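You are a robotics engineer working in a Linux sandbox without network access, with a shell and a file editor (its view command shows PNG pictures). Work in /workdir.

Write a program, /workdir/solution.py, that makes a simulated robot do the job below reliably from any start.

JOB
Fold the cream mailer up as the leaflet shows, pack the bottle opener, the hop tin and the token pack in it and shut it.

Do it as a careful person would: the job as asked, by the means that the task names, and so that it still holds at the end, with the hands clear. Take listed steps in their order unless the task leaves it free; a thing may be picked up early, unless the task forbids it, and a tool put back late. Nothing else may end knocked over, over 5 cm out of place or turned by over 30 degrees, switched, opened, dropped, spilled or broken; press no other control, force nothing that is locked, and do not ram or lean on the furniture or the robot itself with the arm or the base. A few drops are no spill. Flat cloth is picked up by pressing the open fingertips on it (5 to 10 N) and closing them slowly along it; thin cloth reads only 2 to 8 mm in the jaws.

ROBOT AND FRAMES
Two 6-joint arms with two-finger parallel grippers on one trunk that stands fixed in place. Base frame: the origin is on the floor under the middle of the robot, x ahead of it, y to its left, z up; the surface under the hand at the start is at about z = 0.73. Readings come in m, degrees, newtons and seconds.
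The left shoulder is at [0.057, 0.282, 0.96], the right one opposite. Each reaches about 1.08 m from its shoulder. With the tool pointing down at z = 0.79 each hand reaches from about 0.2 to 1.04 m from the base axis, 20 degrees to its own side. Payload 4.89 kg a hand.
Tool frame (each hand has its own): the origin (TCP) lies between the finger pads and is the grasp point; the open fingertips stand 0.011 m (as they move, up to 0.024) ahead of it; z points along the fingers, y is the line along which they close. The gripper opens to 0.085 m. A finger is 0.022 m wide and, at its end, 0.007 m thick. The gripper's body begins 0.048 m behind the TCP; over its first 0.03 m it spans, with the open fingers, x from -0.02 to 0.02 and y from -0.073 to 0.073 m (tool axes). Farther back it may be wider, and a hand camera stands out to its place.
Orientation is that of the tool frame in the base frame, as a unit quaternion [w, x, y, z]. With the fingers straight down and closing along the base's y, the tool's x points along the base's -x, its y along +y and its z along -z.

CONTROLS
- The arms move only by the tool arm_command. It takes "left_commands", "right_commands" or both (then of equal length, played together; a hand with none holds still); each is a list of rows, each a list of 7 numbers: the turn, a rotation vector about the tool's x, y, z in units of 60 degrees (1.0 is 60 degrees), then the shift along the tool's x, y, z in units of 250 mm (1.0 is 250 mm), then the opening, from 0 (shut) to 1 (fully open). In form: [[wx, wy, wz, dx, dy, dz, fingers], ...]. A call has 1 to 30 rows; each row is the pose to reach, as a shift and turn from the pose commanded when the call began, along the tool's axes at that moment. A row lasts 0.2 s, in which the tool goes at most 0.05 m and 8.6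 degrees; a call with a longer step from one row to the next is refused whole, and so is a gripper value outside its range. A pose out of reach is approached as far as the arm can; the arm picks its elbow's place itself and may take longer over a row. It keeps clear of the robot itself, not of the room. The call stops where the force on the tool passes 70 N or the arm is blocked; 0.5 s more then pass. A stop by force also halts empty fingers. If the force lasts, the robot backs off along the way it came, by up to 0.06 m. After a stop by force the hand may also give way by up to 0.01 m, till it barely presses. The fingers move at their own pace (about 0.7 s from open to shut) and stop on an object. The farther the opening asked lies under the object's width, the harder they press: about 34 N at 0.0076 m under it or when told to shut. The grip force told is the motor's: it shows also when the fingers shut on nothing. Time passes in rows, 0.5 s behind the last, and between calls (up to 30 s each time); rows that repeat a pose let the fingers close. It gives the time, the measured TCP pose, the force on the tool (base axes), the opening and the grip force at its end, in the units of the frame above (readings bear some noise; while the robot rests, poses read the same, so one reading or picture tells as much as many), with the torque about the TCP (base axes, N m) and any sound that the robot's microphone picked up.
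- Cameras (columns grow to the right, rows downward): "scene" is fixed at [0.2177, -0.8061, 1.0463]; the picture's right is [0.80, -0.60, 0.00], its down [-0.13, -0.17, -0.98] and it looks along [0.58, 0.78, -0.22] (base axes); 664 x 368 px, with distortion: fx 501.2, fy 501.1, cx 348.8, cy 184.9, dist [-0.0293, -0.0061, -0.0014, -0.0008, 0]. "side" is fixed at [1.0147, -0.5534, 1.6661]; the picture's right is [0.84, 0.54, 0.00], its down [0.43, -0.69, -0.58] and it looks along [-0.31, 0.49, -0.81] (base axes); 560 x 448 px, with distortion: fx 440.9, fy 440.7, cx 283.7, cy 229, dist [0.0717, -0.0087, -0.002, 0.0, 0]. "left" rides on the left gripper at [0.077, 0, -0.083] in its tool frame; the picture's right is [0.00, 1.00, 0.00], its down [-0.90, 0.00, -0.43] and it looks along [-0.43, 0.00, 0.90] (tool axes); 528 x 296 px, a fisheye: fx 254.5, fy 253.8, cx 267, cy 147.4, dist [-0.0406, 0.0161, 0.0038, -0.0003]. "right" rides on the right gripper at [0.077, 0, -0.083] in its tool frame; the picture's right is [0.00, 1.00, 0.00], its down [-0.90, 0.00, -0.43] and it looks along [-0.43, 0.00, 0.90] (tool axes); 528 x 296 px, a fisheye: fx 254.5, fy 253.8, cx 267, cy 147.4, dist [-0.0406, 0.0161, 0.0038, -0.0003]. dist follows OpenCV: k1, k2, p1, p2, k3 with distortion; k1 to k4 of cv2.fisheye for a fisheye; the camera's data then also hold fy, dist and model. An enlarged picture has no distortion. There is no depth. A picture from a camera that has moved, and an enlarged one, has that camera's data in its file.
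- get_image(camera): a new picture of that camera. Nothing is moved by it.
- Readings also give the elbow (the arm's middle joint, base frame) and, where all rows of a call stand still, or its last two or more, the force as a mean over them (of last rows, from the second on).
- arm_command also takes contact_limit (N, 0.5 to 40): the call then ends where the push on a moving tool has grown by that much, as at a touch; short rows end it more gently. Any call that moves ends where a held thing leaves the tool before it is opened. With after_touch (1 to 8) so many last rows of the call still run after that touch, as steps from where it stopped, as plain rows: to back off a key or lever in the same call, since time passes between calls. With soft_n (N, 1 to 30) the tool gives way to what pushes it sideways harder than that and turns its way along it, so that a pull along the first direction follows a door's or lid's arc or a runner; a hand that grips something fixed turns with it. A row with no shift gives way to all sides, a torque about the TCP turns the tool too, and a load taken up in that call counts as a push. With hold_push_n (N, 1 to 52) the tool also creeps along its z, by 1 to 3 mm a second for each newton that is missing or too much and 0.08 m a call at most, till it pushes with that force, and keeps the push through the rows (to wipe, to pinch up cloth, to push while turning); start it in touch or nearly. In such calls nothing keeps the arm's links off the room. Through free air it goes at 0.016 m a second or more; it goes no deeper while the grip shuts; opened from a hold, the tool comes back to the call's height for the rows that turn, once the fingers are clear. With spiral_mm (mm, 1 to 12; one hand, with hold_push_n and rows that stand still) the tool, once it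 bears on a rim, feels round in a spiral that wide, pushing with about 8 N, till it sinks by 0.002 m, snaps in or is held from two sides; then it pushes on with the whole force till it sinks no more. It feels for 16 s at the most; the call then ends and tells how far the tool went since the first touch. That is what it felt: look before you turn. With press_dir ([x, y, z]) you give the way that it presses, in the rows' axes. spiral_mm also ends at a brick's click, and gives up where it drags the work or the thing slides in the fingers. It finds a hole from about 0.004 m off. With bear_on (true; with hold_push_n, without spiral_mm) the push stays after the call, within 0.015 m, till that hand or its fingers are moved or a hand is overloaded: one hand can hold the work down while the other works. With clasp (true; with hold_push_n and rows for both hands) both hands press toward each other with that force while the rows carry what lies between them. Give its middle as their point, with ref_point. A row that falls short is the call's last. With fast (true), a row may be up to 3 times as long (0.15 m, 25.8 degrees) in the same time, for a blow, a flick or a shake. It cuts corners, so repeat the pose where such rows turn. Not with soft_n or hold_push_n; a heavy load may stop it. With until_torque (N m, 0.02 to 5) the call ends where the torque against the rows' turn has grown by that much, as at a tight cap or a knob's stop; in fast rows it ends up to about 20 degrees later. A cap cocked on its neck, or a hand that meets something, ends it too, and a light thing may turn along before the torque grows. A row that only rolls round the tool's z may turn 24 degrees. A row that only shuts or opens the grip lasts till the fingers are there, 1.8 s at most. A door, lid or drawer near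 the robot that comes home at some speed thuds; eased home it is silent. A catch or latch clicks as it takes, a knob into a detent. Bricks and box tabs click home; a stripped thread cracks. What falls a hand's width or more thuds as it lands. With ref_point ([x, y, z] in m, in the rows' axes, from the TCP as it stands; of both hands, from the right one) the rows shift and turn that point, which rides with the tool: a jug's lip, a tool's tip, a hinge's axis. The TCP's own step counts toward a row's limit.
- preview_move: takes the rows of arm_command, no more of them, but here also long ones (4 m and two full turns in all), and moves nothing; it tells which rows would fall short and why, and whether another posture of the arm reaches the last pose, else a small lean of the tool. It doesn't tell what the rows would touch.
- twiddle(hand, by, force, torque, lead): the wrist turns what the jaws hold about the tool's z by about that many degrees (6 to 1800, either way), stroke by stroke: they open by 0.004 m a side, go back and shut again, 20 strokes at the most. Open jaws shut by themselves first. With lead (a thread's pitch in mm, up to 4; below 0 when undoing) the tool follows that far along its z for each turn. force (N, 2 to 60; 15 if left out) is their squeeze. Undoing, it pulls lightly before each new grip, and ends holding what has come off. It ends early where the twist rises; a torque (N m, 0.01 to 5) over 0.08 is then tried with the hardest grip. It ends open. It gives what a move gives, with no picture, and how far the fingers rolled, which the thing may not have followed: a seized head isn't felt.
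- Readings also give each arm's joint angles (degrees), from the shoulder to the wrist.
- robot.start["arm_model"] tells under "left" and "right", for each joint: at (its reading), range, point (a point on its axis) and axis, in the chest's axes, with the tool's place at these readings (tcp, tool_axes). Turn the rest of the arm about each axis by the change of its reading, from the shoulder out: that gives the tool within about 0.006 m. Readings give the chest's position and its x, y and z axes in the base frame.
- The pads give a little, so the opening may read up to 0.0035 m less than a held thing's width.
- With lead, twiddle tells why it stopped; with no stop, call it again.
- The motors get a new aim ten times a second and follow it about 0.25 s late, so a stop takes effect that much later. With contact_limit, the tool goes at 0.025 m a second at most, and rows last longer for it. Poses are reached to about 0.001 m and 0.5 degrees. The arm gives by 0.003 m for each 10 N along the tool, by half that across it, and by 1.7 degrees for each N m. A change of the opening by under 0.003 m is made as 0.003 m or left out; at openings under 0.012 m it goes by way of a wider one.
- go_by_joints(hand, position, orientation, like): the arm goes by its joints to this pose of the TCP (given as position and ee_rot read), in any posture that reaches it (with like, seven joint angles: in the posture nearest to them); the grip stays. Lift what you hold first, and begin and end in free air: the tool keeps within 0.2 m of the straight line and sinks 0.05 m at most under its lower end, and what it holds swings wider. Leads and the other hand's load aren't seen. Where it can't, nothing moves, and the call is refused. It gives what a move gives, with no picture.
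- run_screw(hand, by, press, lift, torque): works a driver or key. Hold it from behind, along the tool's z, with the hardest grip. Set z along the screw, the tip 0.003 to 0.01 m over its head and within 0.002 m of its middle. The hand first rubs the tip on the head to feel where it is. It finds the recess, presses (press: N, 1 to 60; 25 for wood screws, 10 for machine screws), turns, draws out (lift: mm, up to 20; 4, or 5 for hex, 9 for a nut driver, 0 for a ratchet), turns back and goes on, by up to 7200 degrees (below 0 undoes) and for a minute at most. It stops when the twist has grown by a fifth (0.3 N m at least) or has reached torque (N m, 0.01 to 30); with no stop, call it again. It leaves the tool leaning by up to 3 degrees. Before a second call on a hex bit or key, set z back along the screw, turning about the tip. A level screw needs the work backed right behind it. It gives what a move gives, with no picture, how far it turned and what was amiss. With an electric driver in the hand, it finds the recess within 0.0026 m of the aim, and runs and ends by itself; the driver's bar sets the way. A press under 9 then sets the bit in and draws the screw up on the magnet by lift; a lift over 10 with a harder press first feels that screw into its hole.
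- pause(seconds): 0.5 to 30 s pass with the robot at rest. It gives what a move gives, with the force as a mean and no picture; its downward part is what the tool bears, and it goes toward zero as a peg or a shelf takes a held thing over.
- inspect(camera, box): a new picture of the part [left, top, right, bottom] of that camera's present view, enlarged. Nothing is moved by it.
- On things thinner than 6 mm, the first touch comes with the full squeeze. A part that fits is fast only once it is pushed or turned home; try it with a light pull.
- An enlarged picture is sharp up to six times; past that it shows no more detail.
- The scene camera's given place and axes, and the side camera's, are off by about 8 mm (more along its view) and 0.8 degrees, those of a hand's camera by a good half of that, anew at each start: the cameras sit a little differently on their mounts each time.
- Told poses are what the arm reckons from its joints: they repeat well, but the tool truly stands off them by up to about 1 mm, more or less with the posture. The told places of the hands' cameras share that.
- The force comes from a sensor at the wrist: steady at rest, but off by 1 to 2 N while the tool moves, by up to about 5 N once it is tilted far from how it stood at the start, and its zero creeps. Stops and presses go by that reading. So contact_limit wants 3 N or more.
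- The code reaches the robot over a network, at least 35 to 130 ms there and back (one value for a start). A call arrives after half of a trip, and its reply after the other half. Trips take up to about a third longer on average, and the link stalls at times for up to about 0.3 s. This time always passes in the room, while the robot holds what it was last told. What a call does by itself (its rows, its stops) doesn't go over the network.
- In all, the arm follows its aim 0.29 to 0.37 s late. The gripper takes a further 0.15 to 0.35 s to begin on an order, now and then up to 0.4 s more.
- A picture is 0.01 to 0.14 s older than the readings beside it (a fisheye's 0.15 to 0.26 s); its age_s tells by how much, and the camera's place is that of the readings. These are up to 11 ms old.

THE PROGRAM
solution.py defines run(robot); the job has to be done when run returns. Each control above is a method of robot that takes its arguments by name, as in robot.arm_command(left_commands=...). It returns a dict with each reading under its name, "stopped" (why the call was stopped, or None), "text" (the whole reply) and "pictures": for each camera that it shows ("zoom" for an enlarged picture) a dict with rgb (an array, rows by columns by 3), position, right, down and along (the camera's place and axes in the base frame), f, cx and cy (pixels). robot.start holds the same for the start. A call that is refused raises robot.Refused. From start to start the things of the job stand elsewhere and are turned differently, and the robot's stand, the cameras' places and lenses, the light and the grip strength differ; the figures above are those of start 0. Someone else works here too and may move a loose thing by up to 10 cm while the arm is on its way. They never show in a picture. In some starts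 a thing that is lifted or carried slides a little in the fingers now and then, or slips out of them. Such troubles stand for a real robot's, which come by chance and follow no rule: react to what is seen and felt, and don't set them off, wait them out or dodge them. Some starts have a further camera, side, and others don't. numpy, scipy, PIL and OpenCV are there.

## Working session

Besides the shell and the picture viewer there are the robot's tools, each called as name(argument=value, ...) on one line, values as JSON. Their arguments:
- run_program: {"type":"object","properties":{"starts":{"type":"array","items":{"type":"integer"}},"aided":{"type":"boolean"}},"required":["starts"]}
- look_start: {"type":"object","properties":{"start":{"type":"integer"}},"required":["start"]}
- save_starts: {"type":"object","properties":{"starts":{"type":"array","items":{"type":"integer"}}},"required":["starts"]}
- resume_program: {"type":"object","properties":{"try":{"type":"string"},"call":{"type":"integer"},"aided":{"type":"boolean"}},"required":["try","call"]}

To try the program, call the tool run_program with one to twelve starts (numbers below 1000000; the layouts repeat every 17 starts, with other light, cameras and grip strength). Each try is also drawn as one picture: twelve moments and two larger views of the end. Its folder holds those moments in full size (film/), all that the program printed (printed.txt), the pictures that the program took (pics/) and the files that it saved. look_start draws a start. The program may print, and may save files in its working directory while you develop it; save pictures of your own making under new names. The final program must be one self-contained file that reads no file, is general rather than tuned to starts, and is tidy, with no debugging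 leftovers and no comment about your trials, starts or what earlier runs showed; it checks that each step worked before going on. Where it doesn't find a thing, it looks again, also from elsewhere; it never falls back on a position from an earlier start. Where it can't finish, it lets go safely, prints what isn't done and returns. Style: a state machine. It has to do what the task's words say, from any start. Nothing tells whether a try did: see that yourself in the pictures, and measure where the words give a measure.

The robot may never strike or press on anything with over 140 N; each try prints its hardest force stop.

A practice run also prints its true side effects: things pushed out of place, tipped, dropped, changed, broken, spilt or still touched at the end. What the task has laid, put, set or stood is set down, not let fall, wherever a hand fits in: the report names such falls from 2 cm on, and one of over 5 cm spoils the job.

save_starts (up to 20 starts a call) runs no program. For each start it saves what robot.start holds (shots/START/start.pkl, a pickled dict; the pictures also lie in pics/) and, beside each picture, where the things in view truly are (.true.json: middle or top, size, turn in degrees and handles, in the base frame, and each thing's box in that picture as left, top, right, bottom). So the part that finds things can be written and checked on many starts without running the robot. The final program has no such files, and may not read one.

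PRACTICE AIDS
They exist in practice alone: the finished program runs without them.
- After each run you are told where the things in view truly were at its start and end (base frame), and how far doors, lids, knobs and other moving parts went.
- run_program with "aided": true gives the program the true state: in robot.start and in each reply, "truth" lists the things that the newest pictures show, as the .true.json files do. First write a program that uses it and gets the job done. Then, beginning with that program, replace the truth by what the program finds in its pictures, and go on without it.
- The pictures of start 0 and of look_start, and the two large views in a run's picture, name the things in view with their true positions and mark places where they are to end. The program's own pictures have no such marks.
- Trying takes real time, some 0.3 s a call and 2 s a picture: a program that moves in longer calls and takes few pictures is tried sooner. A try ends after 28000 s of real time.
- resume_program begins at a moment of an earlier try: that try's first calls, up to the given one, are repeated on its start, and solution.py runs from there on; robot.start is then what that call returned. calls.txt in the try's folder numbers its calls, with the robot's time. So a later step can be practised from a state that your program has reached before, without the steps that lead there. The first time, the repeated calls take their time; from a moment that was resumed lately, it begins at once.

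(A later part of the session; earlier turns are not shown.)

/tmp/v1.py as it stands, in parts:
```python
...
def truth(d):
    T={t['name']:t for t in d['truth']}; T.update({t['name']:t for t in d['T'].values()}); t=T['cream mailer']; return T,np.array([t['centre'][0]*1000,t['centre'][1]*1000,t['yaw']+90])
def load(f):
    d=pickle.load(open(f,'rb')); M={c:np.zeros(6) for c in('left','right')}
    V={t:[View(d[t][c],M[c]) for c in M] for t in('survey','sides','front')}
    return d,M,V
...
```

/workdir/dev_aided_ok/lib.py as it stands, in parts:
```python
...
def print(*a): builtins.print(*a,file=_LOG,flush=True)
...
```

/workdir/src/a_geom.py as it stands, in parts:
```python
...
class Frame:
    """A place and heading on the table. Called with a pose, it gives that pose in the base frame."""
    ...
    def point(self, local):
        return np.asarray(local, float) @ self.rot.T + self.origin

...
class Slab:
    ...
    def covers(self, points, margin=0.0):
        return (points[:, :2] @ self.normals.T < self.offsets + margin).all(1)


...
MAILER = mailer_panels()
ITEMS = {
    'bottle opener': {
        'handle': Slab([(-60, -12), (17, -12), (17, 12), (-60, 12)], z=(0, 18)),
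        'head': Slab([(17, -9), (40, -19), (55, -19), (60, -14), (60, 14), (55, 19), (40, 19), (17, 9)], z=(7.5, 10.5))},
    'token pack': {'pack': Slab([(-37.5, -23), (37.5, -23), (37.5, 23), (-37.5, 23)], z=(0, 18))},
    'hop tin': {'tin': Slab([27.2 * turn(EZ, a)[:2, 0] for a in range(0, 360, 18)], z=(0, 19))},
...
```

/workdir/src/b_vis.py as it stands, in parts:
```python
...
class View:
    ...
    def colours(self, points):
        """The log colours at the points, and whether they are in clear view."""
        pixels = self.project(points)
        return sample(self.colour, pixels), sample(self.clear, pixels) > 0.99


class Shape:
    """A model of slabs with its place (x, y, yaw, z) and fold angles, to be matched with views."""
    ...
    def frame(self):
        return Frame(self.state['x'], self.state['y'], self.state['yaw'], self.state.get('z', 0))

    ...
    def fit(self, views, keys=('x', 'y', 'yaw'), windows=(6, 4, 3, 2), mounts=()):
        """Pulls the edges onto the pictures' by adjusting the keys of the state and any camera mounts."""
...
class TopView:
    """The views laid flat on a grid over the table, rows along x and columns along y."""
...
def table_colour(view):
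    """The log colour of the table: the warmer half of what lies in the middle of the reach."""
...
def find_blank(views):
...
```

```bash
cd /workdir && cat /tmp/v1.py; cat dev/sim.py; cat /tmp/c1.py; cat mont.py; nproc; ls runs | tail -30; ls shots/0 shots/0/pics
```

```text
import pickle,time,glob
exec(open('/workdir/src/a_geom.py').read()+open('/workdir/src/b_vis.py').read())
np.set_printoptions(precision=1,suppress=True,linewidth=200)
def truth(d):
    T={t['name']:t for t in d['truth']}; T.update({t['name']:t for t in d['T'].values()}); t=T['cream mailer']; return T,np.array([t['centre'][0]*1000,t['centre'][1]*1000,t['yaw']+90])
def load(f):
    d=pickle.load(open(f,'rb')); M={c:np.zeros(6) for c in('left','right')}
    V={t:[View(d[t][c],M[c]) for c in M] for t in('survey','sides','front')}
    return d,M,V
def draw(sh,views,sc=2):
    out=[]
    for v,(px,n) in zip(views,sh.edges(views,sh.showing(views))):
        im=cv2.resize(v.lens['rgb'],None,fx=sc,fy=sc,interpolation=cv2.INTER_CUBIC)
        for p in px: cv2.circle(im,tuple(np.round((p+.5)*sc-.5).astype(int)),1,(0,0,255),-1)
        out.append(im)
    return out
if __name__=='__main__':
  acc=0;cnt=0
  for f in sorted(glob.glob('/workdir/runs/028_*/data.pkl')):
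    d,M,V=load(f); T,tr=truth(d); t0=time.time()
    b=find_blank(V['survey']); err=lambda b: np.array([b.state['x']-tr[0],b.state['y']-tr[1],wrap(b.state['yaw']-tr[2])])
    e0=err(b); t1=time.time()
    b.fit(V['survey']+V['sides'],windows=(9,7,5,3,2,2),mounts=list(M.values())); t2=time.time()
    e=[err(Shape(MAILER,b.state).fit([v])) for v in V['front']]
    print(f[18:26],e0,err(b),*e,M['left'],M['right'],'%.2f %.1f %.1f'%(b.support(V['survey']+V['sides']),t1-t0,t2-t1))
    x,y=np.meshgrid(np.arange(320,-140,-.5),np.arange(250,-250,-.5),indexing='ij'); P=b.frame.point(np.dstack([x,y,0*x+3]))
    for v in V['sides']+V['front']:
        c,ok=v.colours(P); c=c-table_colour(v); acc=acc+c*ok[...,None]; cnt=cnt+ok[...,None]
  im=np.clip(np.exp(acc/(cnt+1e-6))*(150,105,70),0,255).astype(np.uint8)
  np.save('/tmp/avg.npy',acc/(cnt+1e-6))
  for s in MAILER.values(): cv2.polylines(im,[np.round(np.c_[(250-s.corners[:,1])*2,(320-s.corners[:,0])*2]*8).astype(np.int32)],True,(0,0,255),1,cv2.LINE_AA,3)
  cv2.imwrite('/workdir/m.png',im[...,::-1])
"""offline geometry (mm). Box frame: X toward lid, Y left, Z up from table."""
import numpy as np, cv2, pickle
from scipy.spatial.transform import Rotation as Rot
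from scipy.spatial import cKDTree
np.set_printoptions(precision=1,suppress=True,linewidth=200)
DOWN=np.diag([-1.,1,-1]); EX,EY,EZ=np.eye(3)
def unit(a): a=np.array(a,float); return a/np.linalg.norm(a)
def rv(axis,deg): return Rot.from_rotvec(unit(axis)*np.radians(deg)).as_matrix()
def rz(d): return rv(EZ,d)
def ori(az,tilt,roll=0):
    """tool points toward azimuth az, tilted from straight down; roll 0: camera on top/front side(+x tool = up-back?)"""
    return rz(az)@rv(EY,-tilt)@DOWN@rv(EZ,roll)
# ---------- mailer
def mir(P): return [(x,-y) for x,y in P]
EAR=[(123,100),(121,132),(107.5,157),(69,157),(65,153),(65,100)]
PAN={}
def add(n,par,piv,ax,poly): PAN[n]=dict(par=par,piv=np.array([*piv,1.5]),ax=np.array(ax,float),poly=np.array(poly,float))
add('base',None,(0,0),EX,[(-61.6,-103.2),(61.6,-103.2),(61.6,103.2),(-61.6,103.2)])
add('F','base',(-61.6,0),EY,[(-124.5,-100),(-61.6,-100),(-61.6,100),(-124.5,100)])
add('B','base',(61.6,0),-EY,[(124.5,-100),(61.6,-100),(61.6,100),(124.5,100)])
add('lid','B',(124.5,0),-EY,[(124.5,-93),(244,-93),(244,93),(124.5,93)])
add('flap','lid',(244,0),-EY,[(244,-88),(278,-88),(294,-82),(300.5,-66),(300.5,66),(294,82),(278,88),(244,88)])
for s,k in((1,'L'),(-1,'R')):
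    m=(lambda P:P) if s>0 else mir
    add('eF'+k,'F',(0,100*s),EX*s,m([(-x,y) for x,y in EAR])); add('eB'+k,'B',(0,100*s),EX*s,m(EAR))
    add('o'+k,'base',(0,103.2*s),EX*s,m([(-63.5,103.2),(63.5,103.2),(63.5,166.3),(-63.5,166.3)]))
    add('t'+k,'o'+k,(0,166.3*s),EX*s,m([(-60,166.3),(60,166.3),(60,173.2),(-60,173.2)]))
    add('i'+k,'t'+k,(0,173.2*s),EX*s,m([(-59.5,173.2),(59.5,173.2),(56,234),(44,237),(-44,237),(-56,234)]))
    add('w'+k,'lid',(0,92*s),EX*s,m([(127,92),(140,119),(163,138),(177.5,146),(218,146),(237,92)]))
def frames(A):
    F={}
    for n,p in PAN.items():
        if p['par'] is None: F[n]=(np.eye(3),np.zeros(3)); continue
        R0,t0=F[p['par']]; R=rv(p['ax'],A.get(n,0)+1e-9)
        F[n]=(R0@R,t0+R0@(p['piv']-R@p['piv']))
    return F
def at(A,n,x,y,z=1.5): R,t=frames(A)[n]; return R@np.array([x,y,z],float)+t
def polydist(P,poly):
    a=poly; b=np.roll(poly,-1,0); d=b-a
    t=np.clip(((P[:,None]-a)*d).sum(-1)/(d*d).sum(-1),0,1)
    D=np.linalg.norm(P[:,None]-a-t[...,None]*d,axis=-1).min(1)
    cr=d[:,0]*(P[:,None,1]-a[:,1])-d[:,1]*(P[:,None,0]-a[:,0])
    ins=(cr>=0).all(1)|(cr<=0).all(1)
    return np.where(ins,-D,D)
def pandist(P,A):
    out={}
    for n,(R,t) in frames(A).items():
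        L=(P-t)@R; dz=np.abs(L[:,2]-1.5)-1.5; k=dz<40
        if not k.any(): out[n]=(99,0); continue
        dp=polydist(L[k,:2],PAN[n]['poly']); z=dz[k]
        d=np.where((dp<0)&(z<0),np.maximum(dp,z),np.hypot(np.maximum(dp,0),np.maximum(z,0)))
        i=d.argmin(); out[n]=(d[i],np.nonzero(k)[0][i])
    return out
# ---------- gripper
def prism(poly,x0,x1,ds):
    poly=np.array(poly,float); pts=[]
    edge=np.vstack([np.linspace(a,b,max(2,int(np.linalg.norm(b-a)/ds)+1)) for a,b in zip(poly,np.roll(poly,-1,0))])
    for x in np.linspace(x0,x1,max(2,int((x1-x0)/ds)+1)): pts.append(np.c_[np.full(len(edge),x),edge])
    lo,hi=poly.min(0),poly.max(0); G=np.stack(np.meshgrid(np.arange(lo[0],hi[0],ds),np.arange(lo[1],hi[1],ds)),-1).reshape(-1,2)
    G=G[polydist(G,poly)<0]
    for x in(x0,x1): pts.append(np.c_[np.full(len(G),x),G])
    return np.vstack(pts)
def link(a,b,r):
    a,b=np.array(a),np.array(b); t=np.linspace(0,2*np.pi,9)[:-1]; c=np.c_[np.cos(t),np.sin(t)]*r
    return cv2.convexHull(np.vstack([a+c,b+c]).astype(np.float32))[:,0]
def tipz(w): return 9.5-44+np.sqrt(57.5**2-(w/2-5.7)**2)
_G={}
def gripper(w):
    w=round(w)
    if w in _G: return _G[w]
    h=w/2; tz=tipz(w); j=np.array([h+7.5,tz-44.6]); k=j+[18,-6.5]
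    a=np.arctan2(37,44)-np.arctan2(h-5.7,tz+34.5); cp=np.array([30.6+31.5*np.cos(a)+4.1*np.sin(a),-85.1+31.5*np.sin(a)-4.1*np.cos(a)])
    parts={'pad':prism([(h,tz),(h+7.5,tz),(h+7.5,tz-37.5),(h,tz-37.5)],-11,11,2),
      'fol':prism([(h+7,tz-7),(h+13,tz-9),(h+15,tz-30),(k[0]+4,k[1]+3),(k[0]+3,k[1]-4),(h+2,tz-48)],-9,9,3),
      'spr':prism(link((13.2,-79.1),j,6),-19.5,19.5,4),'cpl':prism(link(k,cp,6),-13.5,13.5,4),'drv':prism(link(cp,(30.6,-85.1),8),-8,8,5)}
    parts={n:np.vstack([P,P*[1,-1,1]]) for n,P in parts.items()}
    t=np.linspace(0,2*np.pi,40); parts['body']=np.vstack([np.c_[38*np.cos(t),40*np.sin(t),0*t+z] for z in np.arange(-185,-84,6)]+[prism([(-40,-85),(-22,-66),(22,-66),(40,-85)],-30,30,5)])
    parts['cam']=np.vstack([prism([(-20,-78),(20,-78),(20,-118),(-20,-118)],58,98,6),prism([(-15,-105),(15,-105),(15,-125),(-15,-125)],35,70,6),prism([(-15,-85),(15,-85),(15,-120),(-15,-120)],-55,-37,6)])
    _G[w]=(np.vstack(list(parts.values())),np.concatenate([[n]*len(P) for n,P in parts.items()])); return _G[w]
# ---------- arms (robot frame, mm)
AM=pickle.load(open('/workdir/shots/5/start.pkl','rb'))['arm_model']; J=[0,1,3,4,5,6]
def fk(h,q):
    m=AM[h]; R=np.eye(3); t=np.zeros(3); P=[]; A=[]
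    for j,a in zip(J,q):
        p=np.array(m['point'][j])*1000+[0,0,960]; ax=unit(m['axis'][j]); P.append(R@p+t); A.append(R@ax)
        Rj=rv(ax,a-m['at'][j]+1e-9); t=t+R@(p-Rj@p); R=R@Rj
    return R@(np.array(m['tcp'])*1000+[0,0,960])+t,R@np.array(m['tool_axes']).T,np.array(P),np.array(A)
def ik1(h,p,R,q):
    q=np.array(q,float)
    for _ in range(40):
        p0,R0,P,A=fk(h,q); e=np.r_[(p-p0)/300,Rot.from_matrix(R@R0.T).as_rotvec()]
        if np.abs(e).max()<2e-3: return q,True
        Jm=np.r_[np.cross(A,p0-P).T/300,A.T]; d=Jm.T@np.linalg.solve(Jm@Jm.T+1e-4*np.eye(6),e); q+=np.degrees(d)*min(1,0.4/np.abs(d).max())
    return q,False
def ik(h,p,R,q=None):
    if q is None: q=[AM[h]['at'][j] for j in J]
    p0,R0,_,_=fk(h,q); z0,z1=R0[:,2],R[:,2]; S=Rot.from_rotvec(unit(np.cross(z0,z1)+1e-9)*np.arccos(np.clip(z0@z1,-1,1))); tw=Rot.from_matrix((S.as_matrix()@R0).T@R).as_rotvec()
    for s in np.linspace(0,1,7)[1:]: q,ok=ik1(h,p0+(p-p0)*s,Rot.from_rotvec(S.as_rotvec()*s).as_matrix()@R0@Rot.from_rotvec(tw*s).as_matrix(),q)
    q[5]=(q[5]+180)%360-180
    return q,ok
def armpts(h,q):
    p,R,P,A=fk(h,q); w2=p-R[:,2]*242; el=P[2]; s=1 if h=='left' else -1; lat=A[1]*s
    segs=[(P[1],el-lat*131,55),(el-lat*131,el+lat*10,58),(el,P[3],42),(P[3]+lat*40,P[4],40),(P[4]-A[4]*np.sign(A[4]@(w2-P[4]))*25,w2,40),(w2-R[:,2]*25,w2+R[:,2]*60,40)]
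    return np.vstack([np.c_[np.linspace(a,b,int(np.linalg.norm(b-a)/15)+2),np.full(int(np.linalg.norm(b-a)/15)+2,r)] for a,b,r in segs])
def tcp(P,R,w=0,loc=(0,0,0)): return np.array(P,float)-R@(np.array(loc,float)+[0,0,tipz(w)])
def check(A,org=(640,0,730),near=12,quiet=False,**H):
    """H: left=(p,R,w) in box frame"""
    org=np.array(org,float); G={}; S={}; out=[]
    for h,(p,R,w) in H.items():
        P,lab=gripper(w); G[h]=P@R.T+p; q,ok=ik(h,p+org,R); S[h]=armpts(h,q); S[h][:,:3]-=org
        txt=[]
        for nm,k in(('pad',lab=='pad'),('',lab!='pad')):
            D=pandist(G[h][k],A); txt+=['%s/%s %.1f'%(lab[k][i],n,d) for n,(d,i) in D.items() if d<near]
        i=G[h][:,2].argmin(); za=(S[h][:,2]-S[h][:,3]).min()
        out.append('%s q%s%s low %s %.0f arm %.0f | %s'%(h[0],np.round(q).astype(int),'' if ok else ' NOIK',lab[i],G[h][i,2],za,', '.join(txt)))
    if len(H)==2:
        d,i=cKDTree(G['left']).query(G['right']); k=d.argmin(); a,b=S['left'],S['right']
        aa=(np.linalg.norm(a[:,None,:3]-b[None,:,:3],axis=-1)-a[:,None,3]-b[None,:,3]).min()
        ag=min((cKDTree(G[g]).query(S[s][:,:3])[0]-S[s][:,3]).min() for g,s in(('left','right'),('right','left')))
        out.append('HH %.0f (%s-%s) AA %.0f AG %.0f'%(d[k],gripper(H['left'][2])[1][i[k]],gripper(H['right'][2])[1][k],aa,ag))
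    if not quiet: print('  '+'\n  '.join(out))
    return G,S
def draw(A,G,S,views=((0,89.9),(0,0),(90,0),(35,30)),sc=0.8,size=400,c=(0,0,100)):
    ims=[]
    for az,el in views:
        f=rz(az)@rv(EY,el)@EX; r=unit(np.cross(f,EZ)); d=np.cross(f,r); im=np.full((size,size,3),255,np.uint8)
        pr=lambda P:(np.c_[(P-c)@r,(P-c)@d]*sc+size/2).astype(int)
        for h in S:
            for u,s in zip(pr(S[h][:,:3]),S[h][:,3]): cv2.circle(im,tuple(map(int,u)),int(s*sc),(235,225,225) if h=='left' else (225,225,235),-1)
        for h in G:
            u=pr(G[h]); k=((u>=0)&(u<size)).all(1); im[u[k,1],u[k,0]]=(200,80,0) if h=='left' else (0,60,200)
        for n,(R,t) in frames(A).items():
            P=np.c_[PAN[n]['poly'],np.full(len(PAN[n]['poly']),1.5)]@R.T+t; cv2.polylines(im,[pr(P)],True,(0,120,0),1,cv2.LINE_AA)
        cv2.rectangle(im,(0,0),(size-1,size-1),(0,0,0)); ims.append(im)
    return np.hstack(ims)
def T(tx=0,ty=0,roll=0): return rv(EX,ty+1e-9)@rv(EY,-tx+1e-9)@DOWN@rv(EZ,roll+1e-9)
def padpts(w=0): 
    return np.array([[x,y,tipz(w)] for x in(-11,11) for y in(-w/2-7.5,w/2+7.5)])
def touch(P,n,R,w=0):
    """TCP so that the tip lies on the plane through P with normal n (tip centre over P)"""
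    n=unit(n); p=tcp(P,R,w); d=((padpts(w)@R.T+p-P)@n).min(); return p-d*n
def push(A,pan,x,y,R,w=0):
    Rp,t=frames(A)[pan]; return (touch(Rp@np.array([x,y,0.])+t,-Rp[:,2],R,w),R,w)
def hold(x,y,R,w=0): return (touch(np.array([x,y,3.]),EZ,R,w),R,w)
_c={}; exec(open('/workdir/dev/core.py').read()+open('/workdir/dev/steps.py').read(),_c)
globals().update({k:v for k,v in _c.items() if k not in('draw','check','frames','ik','fk','unit','rv','rz','J','T','_c','__builtins__')})
def lerp(a,b,k):
    w=Rot.from_matrix(a[1].T@b[1]).as_rotvec(); return (a[0]+(b[0]-a[0])*k,a[1]@Rot.from_rotvec(w*k).as_matrix(),a[2]+(b[2]-a[2])*k)
def sweep(A,path,n=4,near=15,skip=()):
    """min distance of gripper to every panel along a path; A: dict or list of dicts"""
    best={}; low=1e9
    for i in range(len(path)-1):
        for k in np.linspace(0,1,n+1):
            p,R,w=lerp(path[i],path[i+1],k); P,lab=gripper(w); G=P@R.T+p; low=min(low,G[:,2].min())
            a=A if isinstance(A,dict) else {q:A[i].get(q,0)*(1-k)+A[i+1].get(q,0)*k for q in set(A[i])|set(A[i+1])}
            for nm,(d,j) in pandist(G,a).items():
                if nm not in skip and d<best.get(nm,(near,))[0]: best[nm]=(d,lab[j],i+k)
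    print('  low %.0f | '%low+', '.join('%s/%s %.1f@%.1f'%(l,nm,d,i) for nm,(d,l,i) in best.items()))
exec(open('/workdir/dev/sim.py').read())
org=(600,61,730)
A0=dict(F=88,B=90,eFL=90,eFR=90,eBL=90,eBR=90,oL=90,oR=90,tL=90,tR=90,iL=90,iR=90)
for th,phi,lean,w,r in((0,42,-10,75,48),(32,82,-4,75,46),(42,90,2,None,44),(58,118,22,None,37),(68,112,25,None,37)):
    p=corner(th,phi,lean,50,w,r,90); A=dict(A0,lid=th,flap=phi,wL=92,wR=92); print(th,phi,round(p[2],1))
    G,S=check(A,org,right=p,left=lid_stop(1,75,90))
for w in(0,25,31,54,60,75,81):
    P,l=gripper(w); h=tipz(w)-P[:,2]; print(w,[int(np.abs(P[(abs(h-z)<3)&(l!='cam'),1]).max()) for z in range(10,125,10)])
import sys,glob
from PIL import Image, ImageDraw
def mont(files,out,cols=2,scale=1.0):
    ims=[Image.open(f).convert('RGB') for f in files]
    ims=[m.resize((int(m.width*scale),int(m.height*scale)),Image.LANCZOS) for m in ims]
    w=max(m.width for m in ims);h=max(m.height for m in ims)
    rows=(len(ims)+cols-1)//cols
    W=Image.new('RGB',(w*cols,h*rows))
    d=ImageDraw.Draw(W)
    for i,(m,f) in enumerate(zip(ims,files)):
        W.paste(m,((i%cols)*w,(i//cols)*h)); d.text(((i%cols)*w+3,(i//cols)*h+2),f.split('/')[-1],fill=(255,255,0))
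    W.save(out)
if __name__=='__main__':
    mont(sys.argv[4:],sys.argv[1],int(sys.argv[2]),float(sys.argv[3]))
2
011_start1
012_start1
013_start1
014_start1
015_start1
016_start1
017_start1
018_start1
019_start1
020_start1
021_start1
021_start18
022_start1
022_start18
022_start35
023_start1
023_start18
023_start35
024_start18
025_start18
026_start18
027_start18
028_start0
028_start10
028_start12
028_start2
028_start3
028_start4
028_start8
028_start9
shots/0:
pics
start.pkl

shots/0/pics:
000_left.json
000_left.png
000_left.true.json
000_right.json
000_right.png
000_right.true.json
000_scene.json
000_scene.png
000_scene.true.json
000_side.json
000_side.png
000_side.true.json
```

```bash
cd /workdir && cat summ.py; cat top.py; python3 - <<'E'
import pickle,json,glob
for k in range(17):
    f=sorted(glob.glob(f'shots/{k}/pics/*.true.json'))
    T={}
    for x in f:
        d=json.load(open(x))
        for t in (d if isinstance(d,list) else d.get('things',d)):
            T[t['name']]=t
    print(k,' | '.join('%s %d,%d,%d'%(n[:6],t['centre'][0]*1000,t['centre'][1]*1000,t['yaw']) for n,t in T.items() if 'centre' in t and 'yaw' in t and not n.startswith('cream mailer ')))
E
```

```text
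import json,glob,pickle,numpy as np
from PIL import Image
for s in range(17):
    T={}
    for f in glob.glob(f'shots/{s}/pics/*.true.json'):
        for t in json.load(open(f))['things']: T[t['name']]=t
    d=pickle.load(open(f'shots/{s}/start.pkl','rb'))
    print(s,list(d['pictures']), d['left_position'],d['right_position'],d['chest position'])
    for n,t in T.items():
        if 'moves' not in t: print('   ',n,t.get('centre',t.get('top')),t['size'],t['yaw'])
ims=[Image.open(f'shots/{s}/pics/000_scene.png') for s in range(17)]
W=Image.new('RGB',(664*3,368*6))
for i,m in enumerate(ims): W.paste(m,((i%3)*664,(i//3)*368))
W.save('m_scene.png')
import pickle,numpy as np,cv2,sys
def proj(p,P):
    d=P-p['position']; x=d@p['right'];y=d@p['down'];z=d@p['along']
    if p.get('model')=='fisheye':
        r=np.hypot(x,y)+1e-12;t=np.arctan2(r,z);k=p['dist'];td=t*(1+k[0]*t**2+k[1]*t**4+k[2]*t**6+k[3]*t**8)
        return np.stack([p['f']*td*x/r+p['cx'],p['fy']*td*y/r+p['cy']],-1)
    x=x/z;y=y/z
    if 'dist' in p:
        k=p['dist'];r2=x*x+y*y;s=1+k[0]*r2+k[1]*r2**2+k[4]*r2**3
        x,y=x*s+2*k[2]*x*y+k[3]*(r2+2*x*x),y*s+k[2]*(r2+2*y*y)+2*k[3]*x*y
    u=np.stack([p['f']*x+p['cx'],p.get('fy',p['f'])*y+p['cy']],-1); u[z<0.05]=-1
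    return u
if __name__=='__main__':
  out=[]
  for s in range(17):
    d=pickle.load(open(f'shots/{s}/start.pkl','rb'))
    X,Y=np.meshgrid(np.arange(1.4,0.2,-0.004),np.arange(0.8,-0.8,-0.004),indexing='ij')
    P=np.stack([X,Y,X*0+0.73],-1)
    p=d['pictures']['side'];u=proj(p,P).astype(np.float32)
    im=cv2.remap(p['rgb'],u[...,0],u[...,1],cv2.INTER_LINEAR)
    for x in np.arange(0.4,1.3,0.2): cv2.line(im,(0,int((1.4-x)/0.004)),(400,int((1.4-x)/0.004)),(0,255,255),1)
    cv2.line(im,(200,0),(200,300),(0,255,255),1)
    cv2.putText(im,str(s),(5,20),0,0.7,(255,255,0),2)
    out.append(im[:300,:400])
  while len(out)%4: out.append(out[0]*0)
  cv2.imwrite('m.png',np.vstack([np.hstack(out[i:i+4]) for i in range(0,len(out),4)])[...,::-1])
0 cream  806,-91,43 | bottle 862,229,-94 | hop ti 660,359,-175 | token  735,-421,179
1 cream  666,110,-88 | bottle 716,437,91 | hop ti 805,394,-58 | token  705,-196,-145
2 cream  740,153,64 | bottle 649,463,-67 | hop ti 837,443,-170 | token  970,-198,-109
3 cream  560,-3,42 | bottle 562,434,-75 | hop ti 674,498,59 | token  629,-288,-67
4 cream  790,267,152 | bottle 807,570,-4 | hop ti 845,477,173 | token  887,-203,37
5 cream  607,-6,-107 | bottle 546,314,-37 | hop ti 664,386,82 | token  641,-401,-175
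6 cream  656,-8,-102 | bottle 634,326,-9 | hop ti 783,359,-113 | token  737,-275,-65 | leafle 950,337,-92
7 cream  687,38,-134 | bottle 690,380,91 | hop ti 808,316,-44 | token  670,-349,-160 | leafle 997,369,-83
8 cream  601,-26,60 | bottle 572,263,-106 | hop ti 681,285,-61 | token  482,-484,-88
9 cream  646,-54,3 | bottle 512,429,-170 | hop ti 666,356,-137 | token  504,-274,120 | leafle 857,316,-83
10 cream  541,13,-143 | bottle 640,315,101 | hop ti 412,289,101 | token  595,-328,28
11 cream  746,-174,16 | bottle 715,293,65 | hop ti 540,290,137 | token  814,-467,-158
12 cream  582,-63,134 | bottle 621,235,9 | hop ti 436,278,13 | token  678,-348,-145
13 cream  636,-70,-73 | bottle 554,347,25 | hop ti 781,190,-6 | token  689,-385,-135
14 cream  745,15,-128 | bottle 691,363,135 | hop ti 604,194,-126 | token  815,-507,-147 | leafle 1091,290,-94
15 cream  585,-22,-99 | bottle 768,250,153 | hop ti 787,351,-169 | token  737,-346,63 | leafle 988,235,-78
16 cream  673,59,-61 | bottle 698,429,-13 | hop ti 848,420,-122 | token  704,-313,86
```

```bash
cd /workdir && cat > dev/layouts.py <<'E'
import json,glob,numpy as np
XE=[490,490,540,400,545,460,440,485,410,345,350,510,390,440,490,430,500]
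def layout(s):
    T={}
    for f in glob.glob(f'/workdir/shots/{s}/pics/*.true.json'):
        for t in json.load(open(f))['things']: T[t['name']]=t
    return T
E
cat > /tmp/lay.py <<'E'
exec(open('/workdir/src/a_geom.py').read()+open('/workdir/dev/layouts.py').read())
ims=[]
for s in range(17):
    T=layout(s); im=np.full((230,340,3),255,np.uint8); px=lambda P: np.round(np.c_[(850-P[:,1])/5,(1350-P[:,0])/5]).astype(np.int32)
    cv2.polylines(im,[px(np.array([[XE[s],-850],[XE[s],850]]))],False,(0,0,0))
    cv2.polylines(im,[px(np.array([[1350,0],[200,0]]))],False,(200,200,200))
    for n,m in(('cream mailer',MAILER),*ITEMS.items()):
        t=T[n]; f=Frame(t['centre'][0]*1000,t['centre'][1]*1000,t['yaw']+(90 if m is MAILER else 0))
        for sl in m.values(): cv2.polylines(im,[px(f.point(np.c_[sl.corners,np.zeros(len(sl.corners))]))],True,(0,120,0) if m is MAILER else (0,0,255))
    for n,t in T.items():
        if not n.startswith('cream') and n not in ITEMS: print(s,n,t.get('centre',t.get('top')),t['size'],t['yaw'])
    cv2.putText(im,str(s),(5,20),0,.7,(0,0,0),2); cv2.rectangle(im,(0,0),(339,229),(0,0,0)); ims.append(im)
while len(ims)%4: ims.append(ims[0]*0)
cv2.imwrite('/workdir/m.png',np.vstack([np.hstack(ims[i:i+4]) for i in range(0,len(ims),4)]))
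E
python3 /tmp/lay.py
cat > /tmp/v2.py <<'E'
import pickle,glob,cv2,numpy as np
rows=[]
for f in sorted(glob.glob('/workdir/runs/028_*/data.pkl'))[:4]:
    d=pickle.load(open(f,'rb')); rows.append(np.hstack([d['survey']['left']['rgb'],d['survey']['right']['rgb'],d['sides']['left']['rgb']]))
cv2.imwrite('/workdir/m2.png',np.vstack(rows)[...,::-1])
E
python3 /tmp/v2.py
```

```text
6 leaflet [0.95, 0.337, 0.863] [0.42, 0.193, 0.265] -92.0
7 leaflet [0.997, 0.369, 0.863] [0.42, 0.193, 0.265] -83.0
9 leaflet [0.857, 0.316, 0.863] [0.42, 0.193, 0.265] -83.0
14 leaflet [1.091, 0.29, 0.863] [0.42, 0.193, 0.265] -94.0
15 leaflet [0.988, 0.235, 0.863] [0.42, 0.193, 0.265] -78.0
```

View /workdir/m.png

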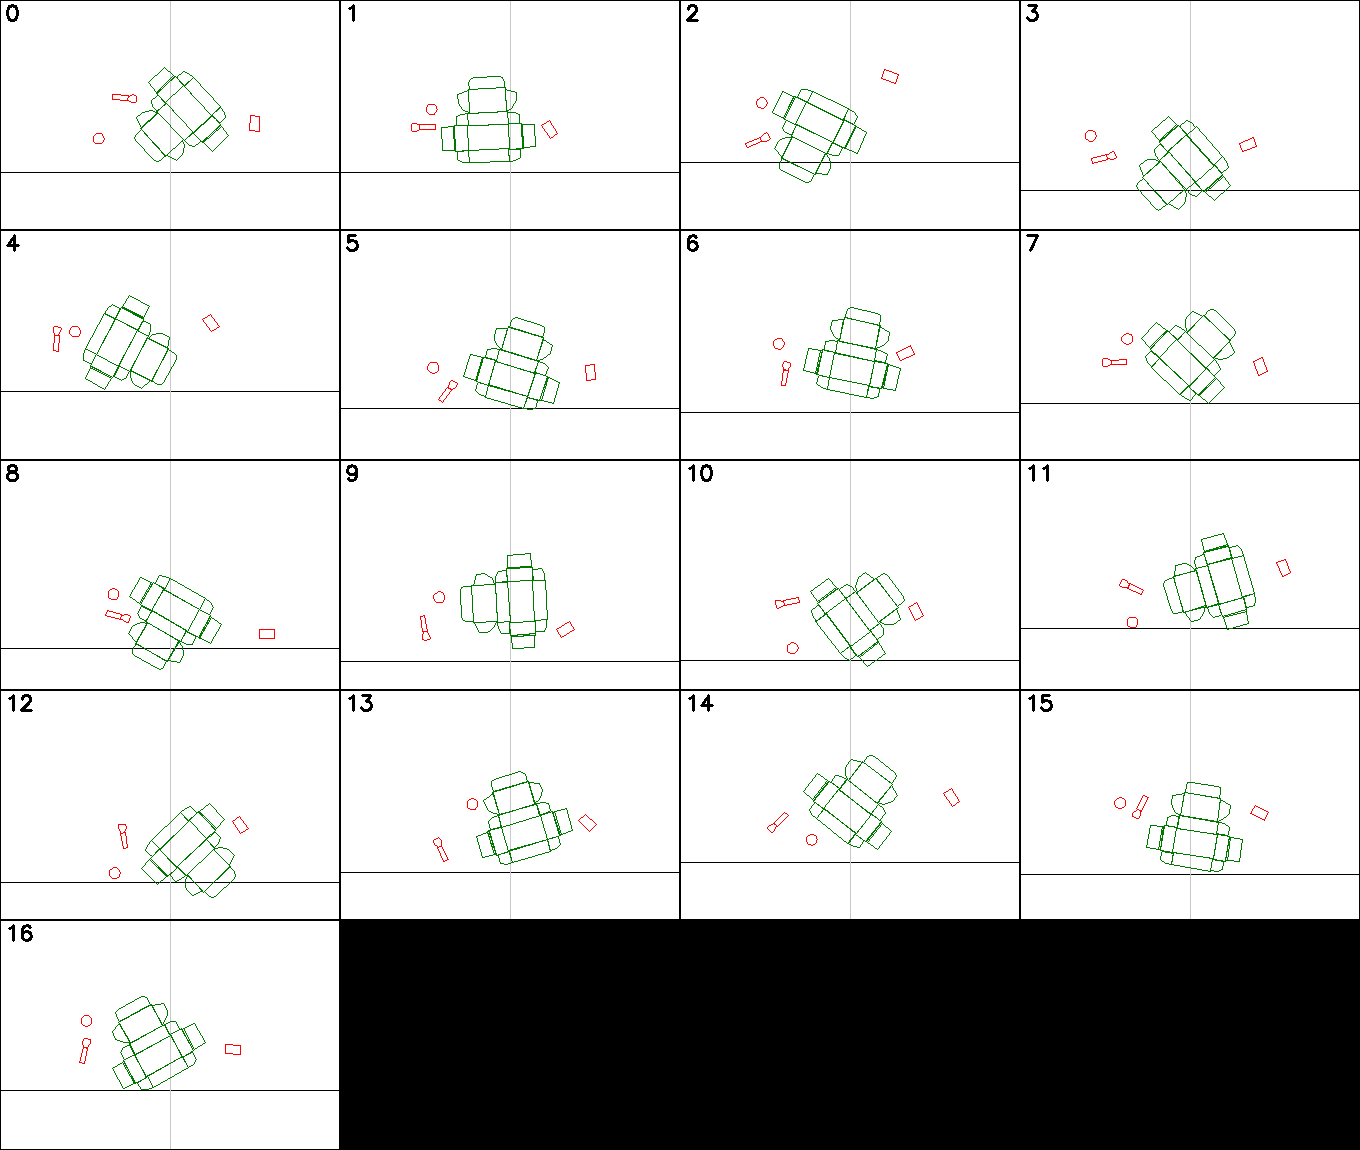

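View /workdir/m2.png

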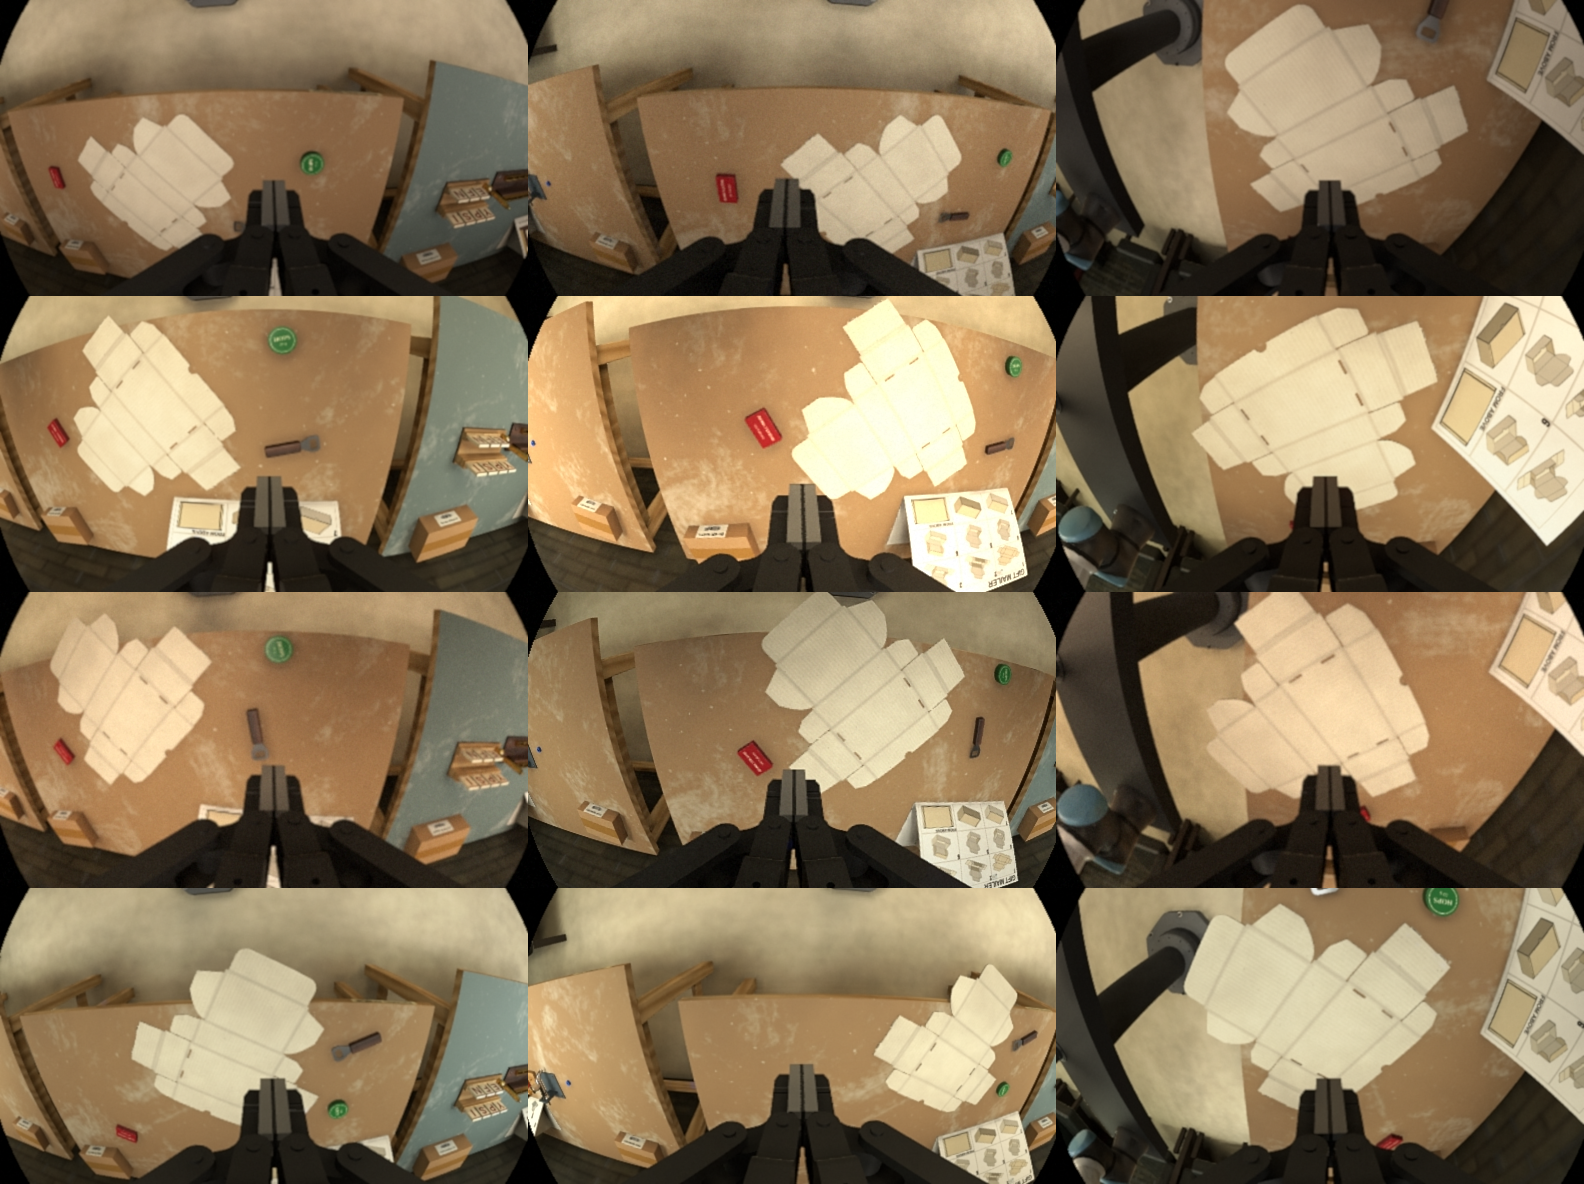

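```bash
cd /workdir && cat > /tmp/v3.py <<'E'
__name__='x'; exec(open('/tmp/v1.py').read())
import os
def calibrated(f):
    c=f.replace('data.pkl','cal.pkl'); d,M,V=load(f)
    if os.path.exists(c):
        m,s=pickle.load(open(c,'rb'))
        for k in M: M[k][:]=m[k]
        return d,M,V,Shape(MAILER,s)
    b=find_blank(V['survey']); b.fit(V['survey']+V['sides'],windows=(9,7,5,3,2,2),mounts=list(M.values()))
    pickle.dump((M,b.state),open(c,'wb')); return d,M,V,b
FILES=sorted(glob.glob('/workdir/runs/028_*/data.pkl'))
E
cat > /tmp/v4.py <<'E'
exec(open('/tmp/v3.py').read())
out=[]
for f in FILES:
    d,M,V,b=calibrated(f); views=V['survey']+V['sides']; top=TopView(views,height=0)
    best=np.full(top.points.shape[:2],9.); img=np.zeros((*best.shape,3))
    for v,(c,ok) in zip(views,top.layers):
        t=c-table_colour(v); odd=np.sqrt(((t[...,2]-t[...,0])/.2)**2+((t[...,1]-(t[...,0]+t[...,2])/2)/.08)**2+(t.mean(2)/.6)**2); odd[~ok]=9
        k=odd<best; best[k]=odd[k]; img[k]=np.exp(t[k])*(150,105,70)
    a=np.clip(img,0,255).astype(np.uint8); m=cv2.applyColorMap(np.clip(best*128,0,255).astype(np.uint8),cv2.COLORMAP_JET)[...,::-1]
    out.append(np.hstack([a[::-1,::-1],m[::-1,::-1]]))
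cv2.imwrite('/workdir/m.png',np.vstack([np.hstack(out[i:i+2]) for i in range(0,8,2)])[...,::-1])
E
python3 /tmp/v4.py; python3 summ.py | grep -v '^   ' | cut -c1-150 | head -20
```

```text
0 ['scene', 'right', 'left', 'side'] [0.6133, 0.2719, 1.0461] [0.6747, -0.3454, 1.0647] [-0.0002, -0.0001, 0.9599]
1 ['scene', 'right', 'left', 'side'] [0.6568, 0.3936, 1.039] [0.556, -0.0705, 1.0698] [0.0, -0.0, 0.9598]
2 ['scene', 'right', 'left', 'side'] [0.5818, 0.4972, 1.0385] [0.5596, -0.0333, 0.9967] [-0.0, -0.0, 0.9598]
3 ['scene', 'right', 'left', 'side'] [0.6206, 0.472, 1.0353] [0.6015, -0.094, 0.9862] [-0.0002, 0.0, 0.9602]
4 ['scene', 'right', 'left', 'side'] [0.517, 0.3992, 1.0616] [0.5605, -0.0076, 1.0065] [-0.0001, 0.0001, 0.9601]
5 ['scene', 'right', 'left', 'side'] [0.5122, 0.3098, 1.0294] [0.598, -0.2046, 1.0377] [-0.0001, 0.0, 0.9601]
6 ['scene', 'right', 'left', 'side'] [0.6892, 0.3305, 1.0486] [0.6821, -0.2116, 0.9709] [-0.0001, -0.0001, 0.9601]
7 ['scene', 'right', 'left', 'side'] [0.6854, 0.3767, 1.0334] [0.5484, -0.1147, 1.0544] [0.0001, -0.0001, 0.9599]
8 ['scene', 'right', 'left', 'side'] [0.5903, 0.2609, 1.0666] [0.5147, -0.2224, 1.0644] [-0.0001, 0.0001, 0.9601]
9 ['scene', 'right', 'left', 'side'] [0.6854, 0.3445, 1.008] [0.5192, -0.21, 1.0184] [0.0001, -0.0, 0.96]
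10 ['scene', 'right', 'left', 'side'] [0.5806, 0.25, 1.0611] [0.6127, -0.1504, 1.0523] [-0.0001, 0.0, 0.9599]
11 ['scene', 'right', 'left', 'side'] [0.5457, 0.1285, 1.0252] [0.5553, -0.2857, 1.0059] [-0.0, -0.0002, 0.96]
12 ['scene', 'right', 'left', 'side'] [0.6287, 0.1909, 1.0431] [0.547, -0.2438, 1.0222] [-0.0001, -0.0, 0.9599]
13 ['scene', 'right', 'left', 'side'] [0.646, 0.3129, 0.9886] [0.57, -0.264, 1.034] [0.0, -0.0, 0.9601]
14 ['scene', 'right', 'left', 'side'] [0.7279, 0.3007, 0.9843] [0.5103, -0.2316, 1.0563] [0.0001, 0.0, 0.9601]
15 ['scene', 'right', 'left', 'side'] [0.6671, 0.3531, 0.9887] [0.7251, -0.3225, 1.0004] [-0.0001, -0.0001, 0.9601]
16 ['scene', 'right', 'left', 'side'] [0.635, 0.339, 0.9955] [0.5549, -0.0787, 1.0374] [0.0, -0.0001, 0.96]
```

View /workdir/m.png

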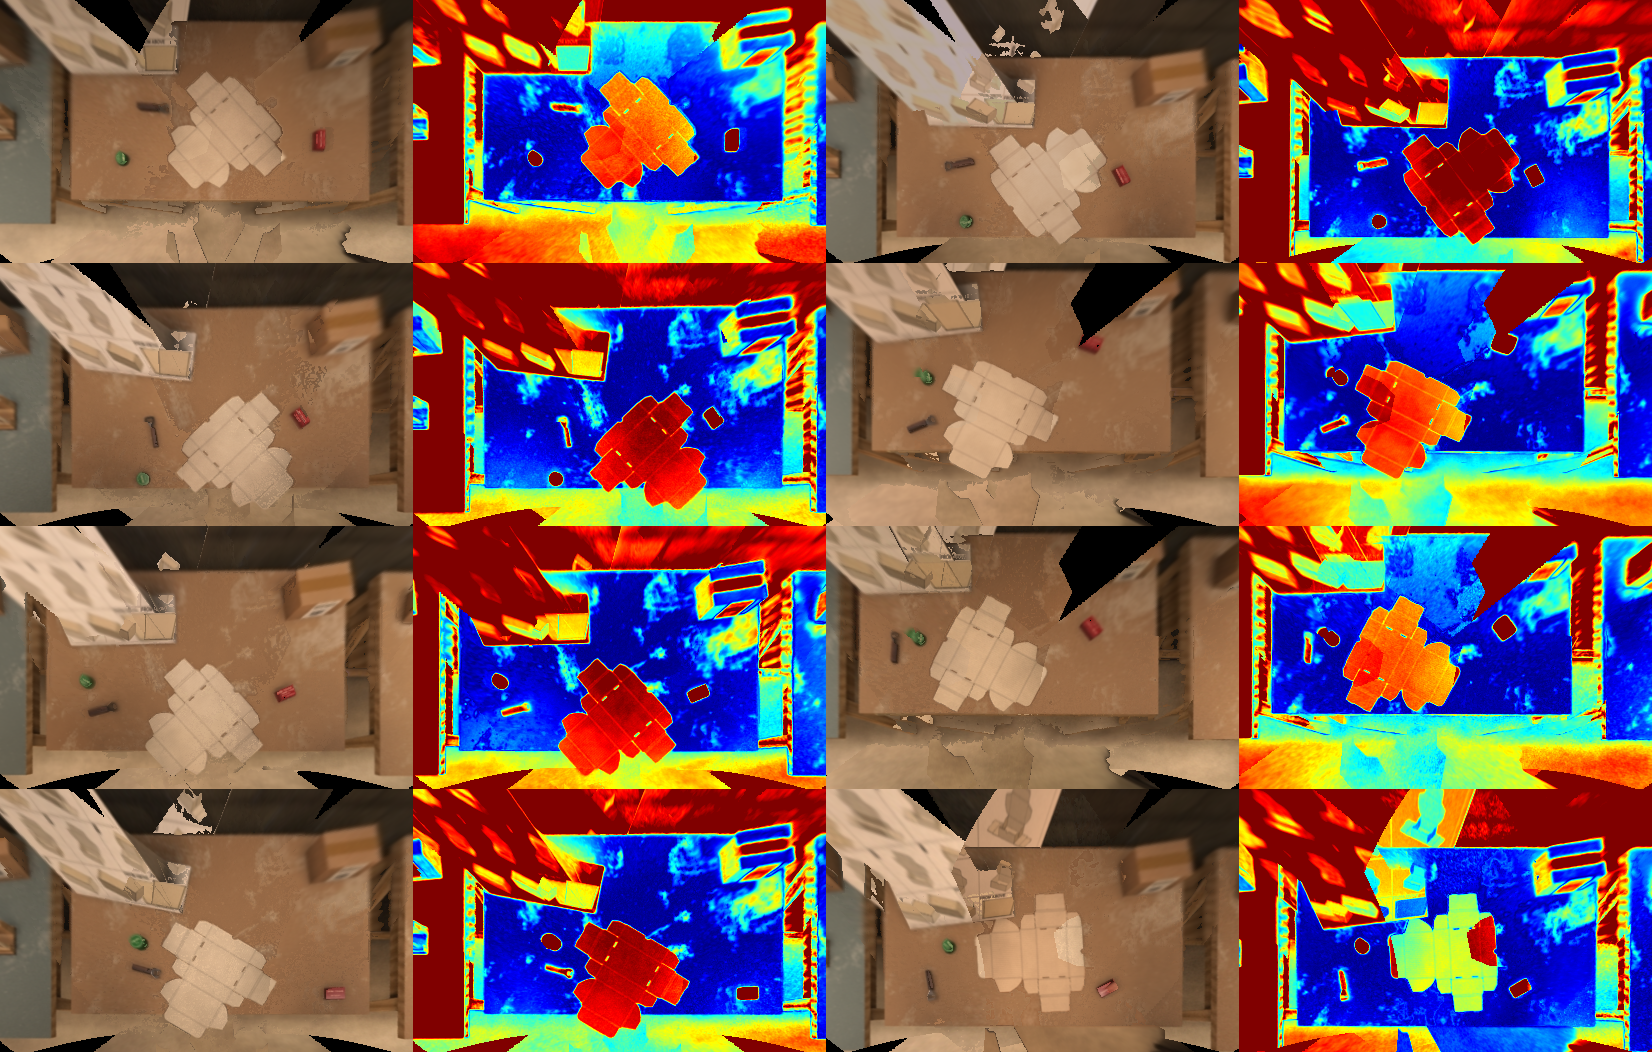

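```bash
cd /workdir && cat > /tmp/v5.py <<'E'
exec(open('/tmp/v3.py').read())
np.set_printoptions(precision=2,suppress=True,linewidth=200)
for f in FILES:
    d,M,V,b=calibrated(f); T,tr=truth(d)
    x,y=np.meshgrid(np.arange(-200,360,8.),np.arange(-300,300,8.)); L=np.dstack([x,y,0*x]).reshape(-1,3)
    ins=np.any([s.covers(L,-4) for s in MAILER.values()],0); ring=np.any([s.covers(L,40) for s in MAILER.values()],0)&~np.any([s.covers(L,10) for s in MAILER.values()],0)
    P=b.frame.point(L); ring&=P[:,0]>560
    def col(v,k): c,ok=v.colours(P[k]); c=np.median(c[ok],0); return np.array([c.mean(),c[0]-c[2],c[1]-(c[0]+c[2])/2])
    for i in(0,1): print(f[22:30],i,*[col(V[t][i],ring) for t in V],'card',*[col(V[t][i],ins)-col(V[t][i],ring) for t in V])
E
python3 /tmp/v5.py
```

```text
t0/data. 0 [4.7  0.62 0.04] [4.57 0.6  0.03] [4.63 0.65 0.03] card [ 0.51 -0.32 -0.  ] [ 0.59 -0.3   0.01] [ 0.6  -0.35  0.  ]
t0/data. 1 [4.82 0.58 0.05] [4.56 0.59 0.05] [4.61 0.62 0.04] card [ 0.49 -0.32 -0.  ] [ 0.61 -0.31  0.  ] [ 0.58 -0.34  0.  ]
t10/data 0 [4.94 0.66 0.08] [4.92 0.66 0.08] [5.   0.66 0.08] card [ 0.49 -0.37 -0.01] [ 0.47 -0.36 -0.01] [ 0.48 -0.41  0.01]
t10/data 1 [5.14 0.68 0.08] [5.1  0.68 0.08] [5.16 0.69 0.08] card [ 0.39 -0.55 -0.01] [ 0.41 -0.47  0.02] [ 0.38 -0.57 -0.02]
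t12/data 0 [4.92 0.7  0.06] [4.89 0.69 0.05] [5.   0.7  0.06] card [ 0.45 -0.34 -0.01] [ 0.45 -0.33 -0.01] [ 0.44 -0.39  0.01]
t12/data 1 [4.92 0.59 0.08] [4.86 0.59 0.08] [4.92 0.59 0.07] card [ 0.42 -0.34 -0.01] [ 0.44 -0.34 -0.01] [ 0.43 -0.34 -0.01]
t2/data. 0 [4.84 0.57 0.07] [4.8  0.57 0.07] [4.92 0.58 0.07] card [ 0.5  -0.34 -0.01] [ 0.54 -0.34 -0.  ] [ 0.52 -0.35 -0.  ]
t2/data. 1 [4.92 0.58 0.08] [4.87 0.59 0.07] [4.94 0.59 0.07] card [ 0.5  -0.33 -0.01] [ 0.53 -0.34 -0.  ] [ 0.53 -0.34 -0.  ]
t3/data. 0 [4.96 0.68 0.07] [4.89 0.68 0.07] [4.78 0.69 0.07] card [ 0.44 -0.33 -0.01] [ 0.46 -0.32 -0.01] [ 0.44 -0.34 -0.01]
t3/data. 1 [4.78 0.65 0.08] [4.77 0.64 0.08] [4.8  0.64 0.08] card [ 0.43 -0.33 -0.01] [ 0.44 -0.33 -0.01] [ 0.43 -0.33 -0.01]
t4/data. 0 [4.72 0.59 0.05] [4.65 0.59 0.04] [4.59 0.6  0.04] card [ 0.5  -0.32 -0.  ] [ 0.56 -0.33  0.01] [ 0.54 -0.33  0.01]
t4/data. 1 [4.37 0.54 0.05] [4.4  0.55 0.05] [4.27 0.56 0.04] card [ 0.52 -0.32  0.  ] [ 0.54 -0.33 -0.  ] [ 0.56 -0.34  0.01]
t8/data. 0 [4.83 0.62 0.06] [4.74 0.63 0.06] [4.76 0.63 0.06] card [ 0.48 -0.34 -0.  ] [ 0.48 -0.34 -0.  ] [ 0.47 -0.34 -0.  ]
t8/data. 1 [4.67 0.62 0.06] [4.74 0.61 0.06] [4.7  0.63 0.06] card [ 0.52 -0.34 -0.  ] [ 0.47 -0.33 -0.  ] [ 0.52 -0.34 -0.  ]
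t9/data. 0 [4.77 0.6  0.05] [4.66 0.6  0.05] [4.64 0.62 0.05] card [ 0.56 -0.34 -0.  ] [ 0.62 -0.33 -0.01] [ 0.59 -0.36 -0.  ]
t9/data. 1 [4.86 0.54 0.06] [4.69 0.55 0.06] [4.68 0.55 0.06] card [ 0.54 -0.33 -0.  ] [ 0.62 -0.34 -0.  ] [ 0.59 -0.34 -0.  ]
```

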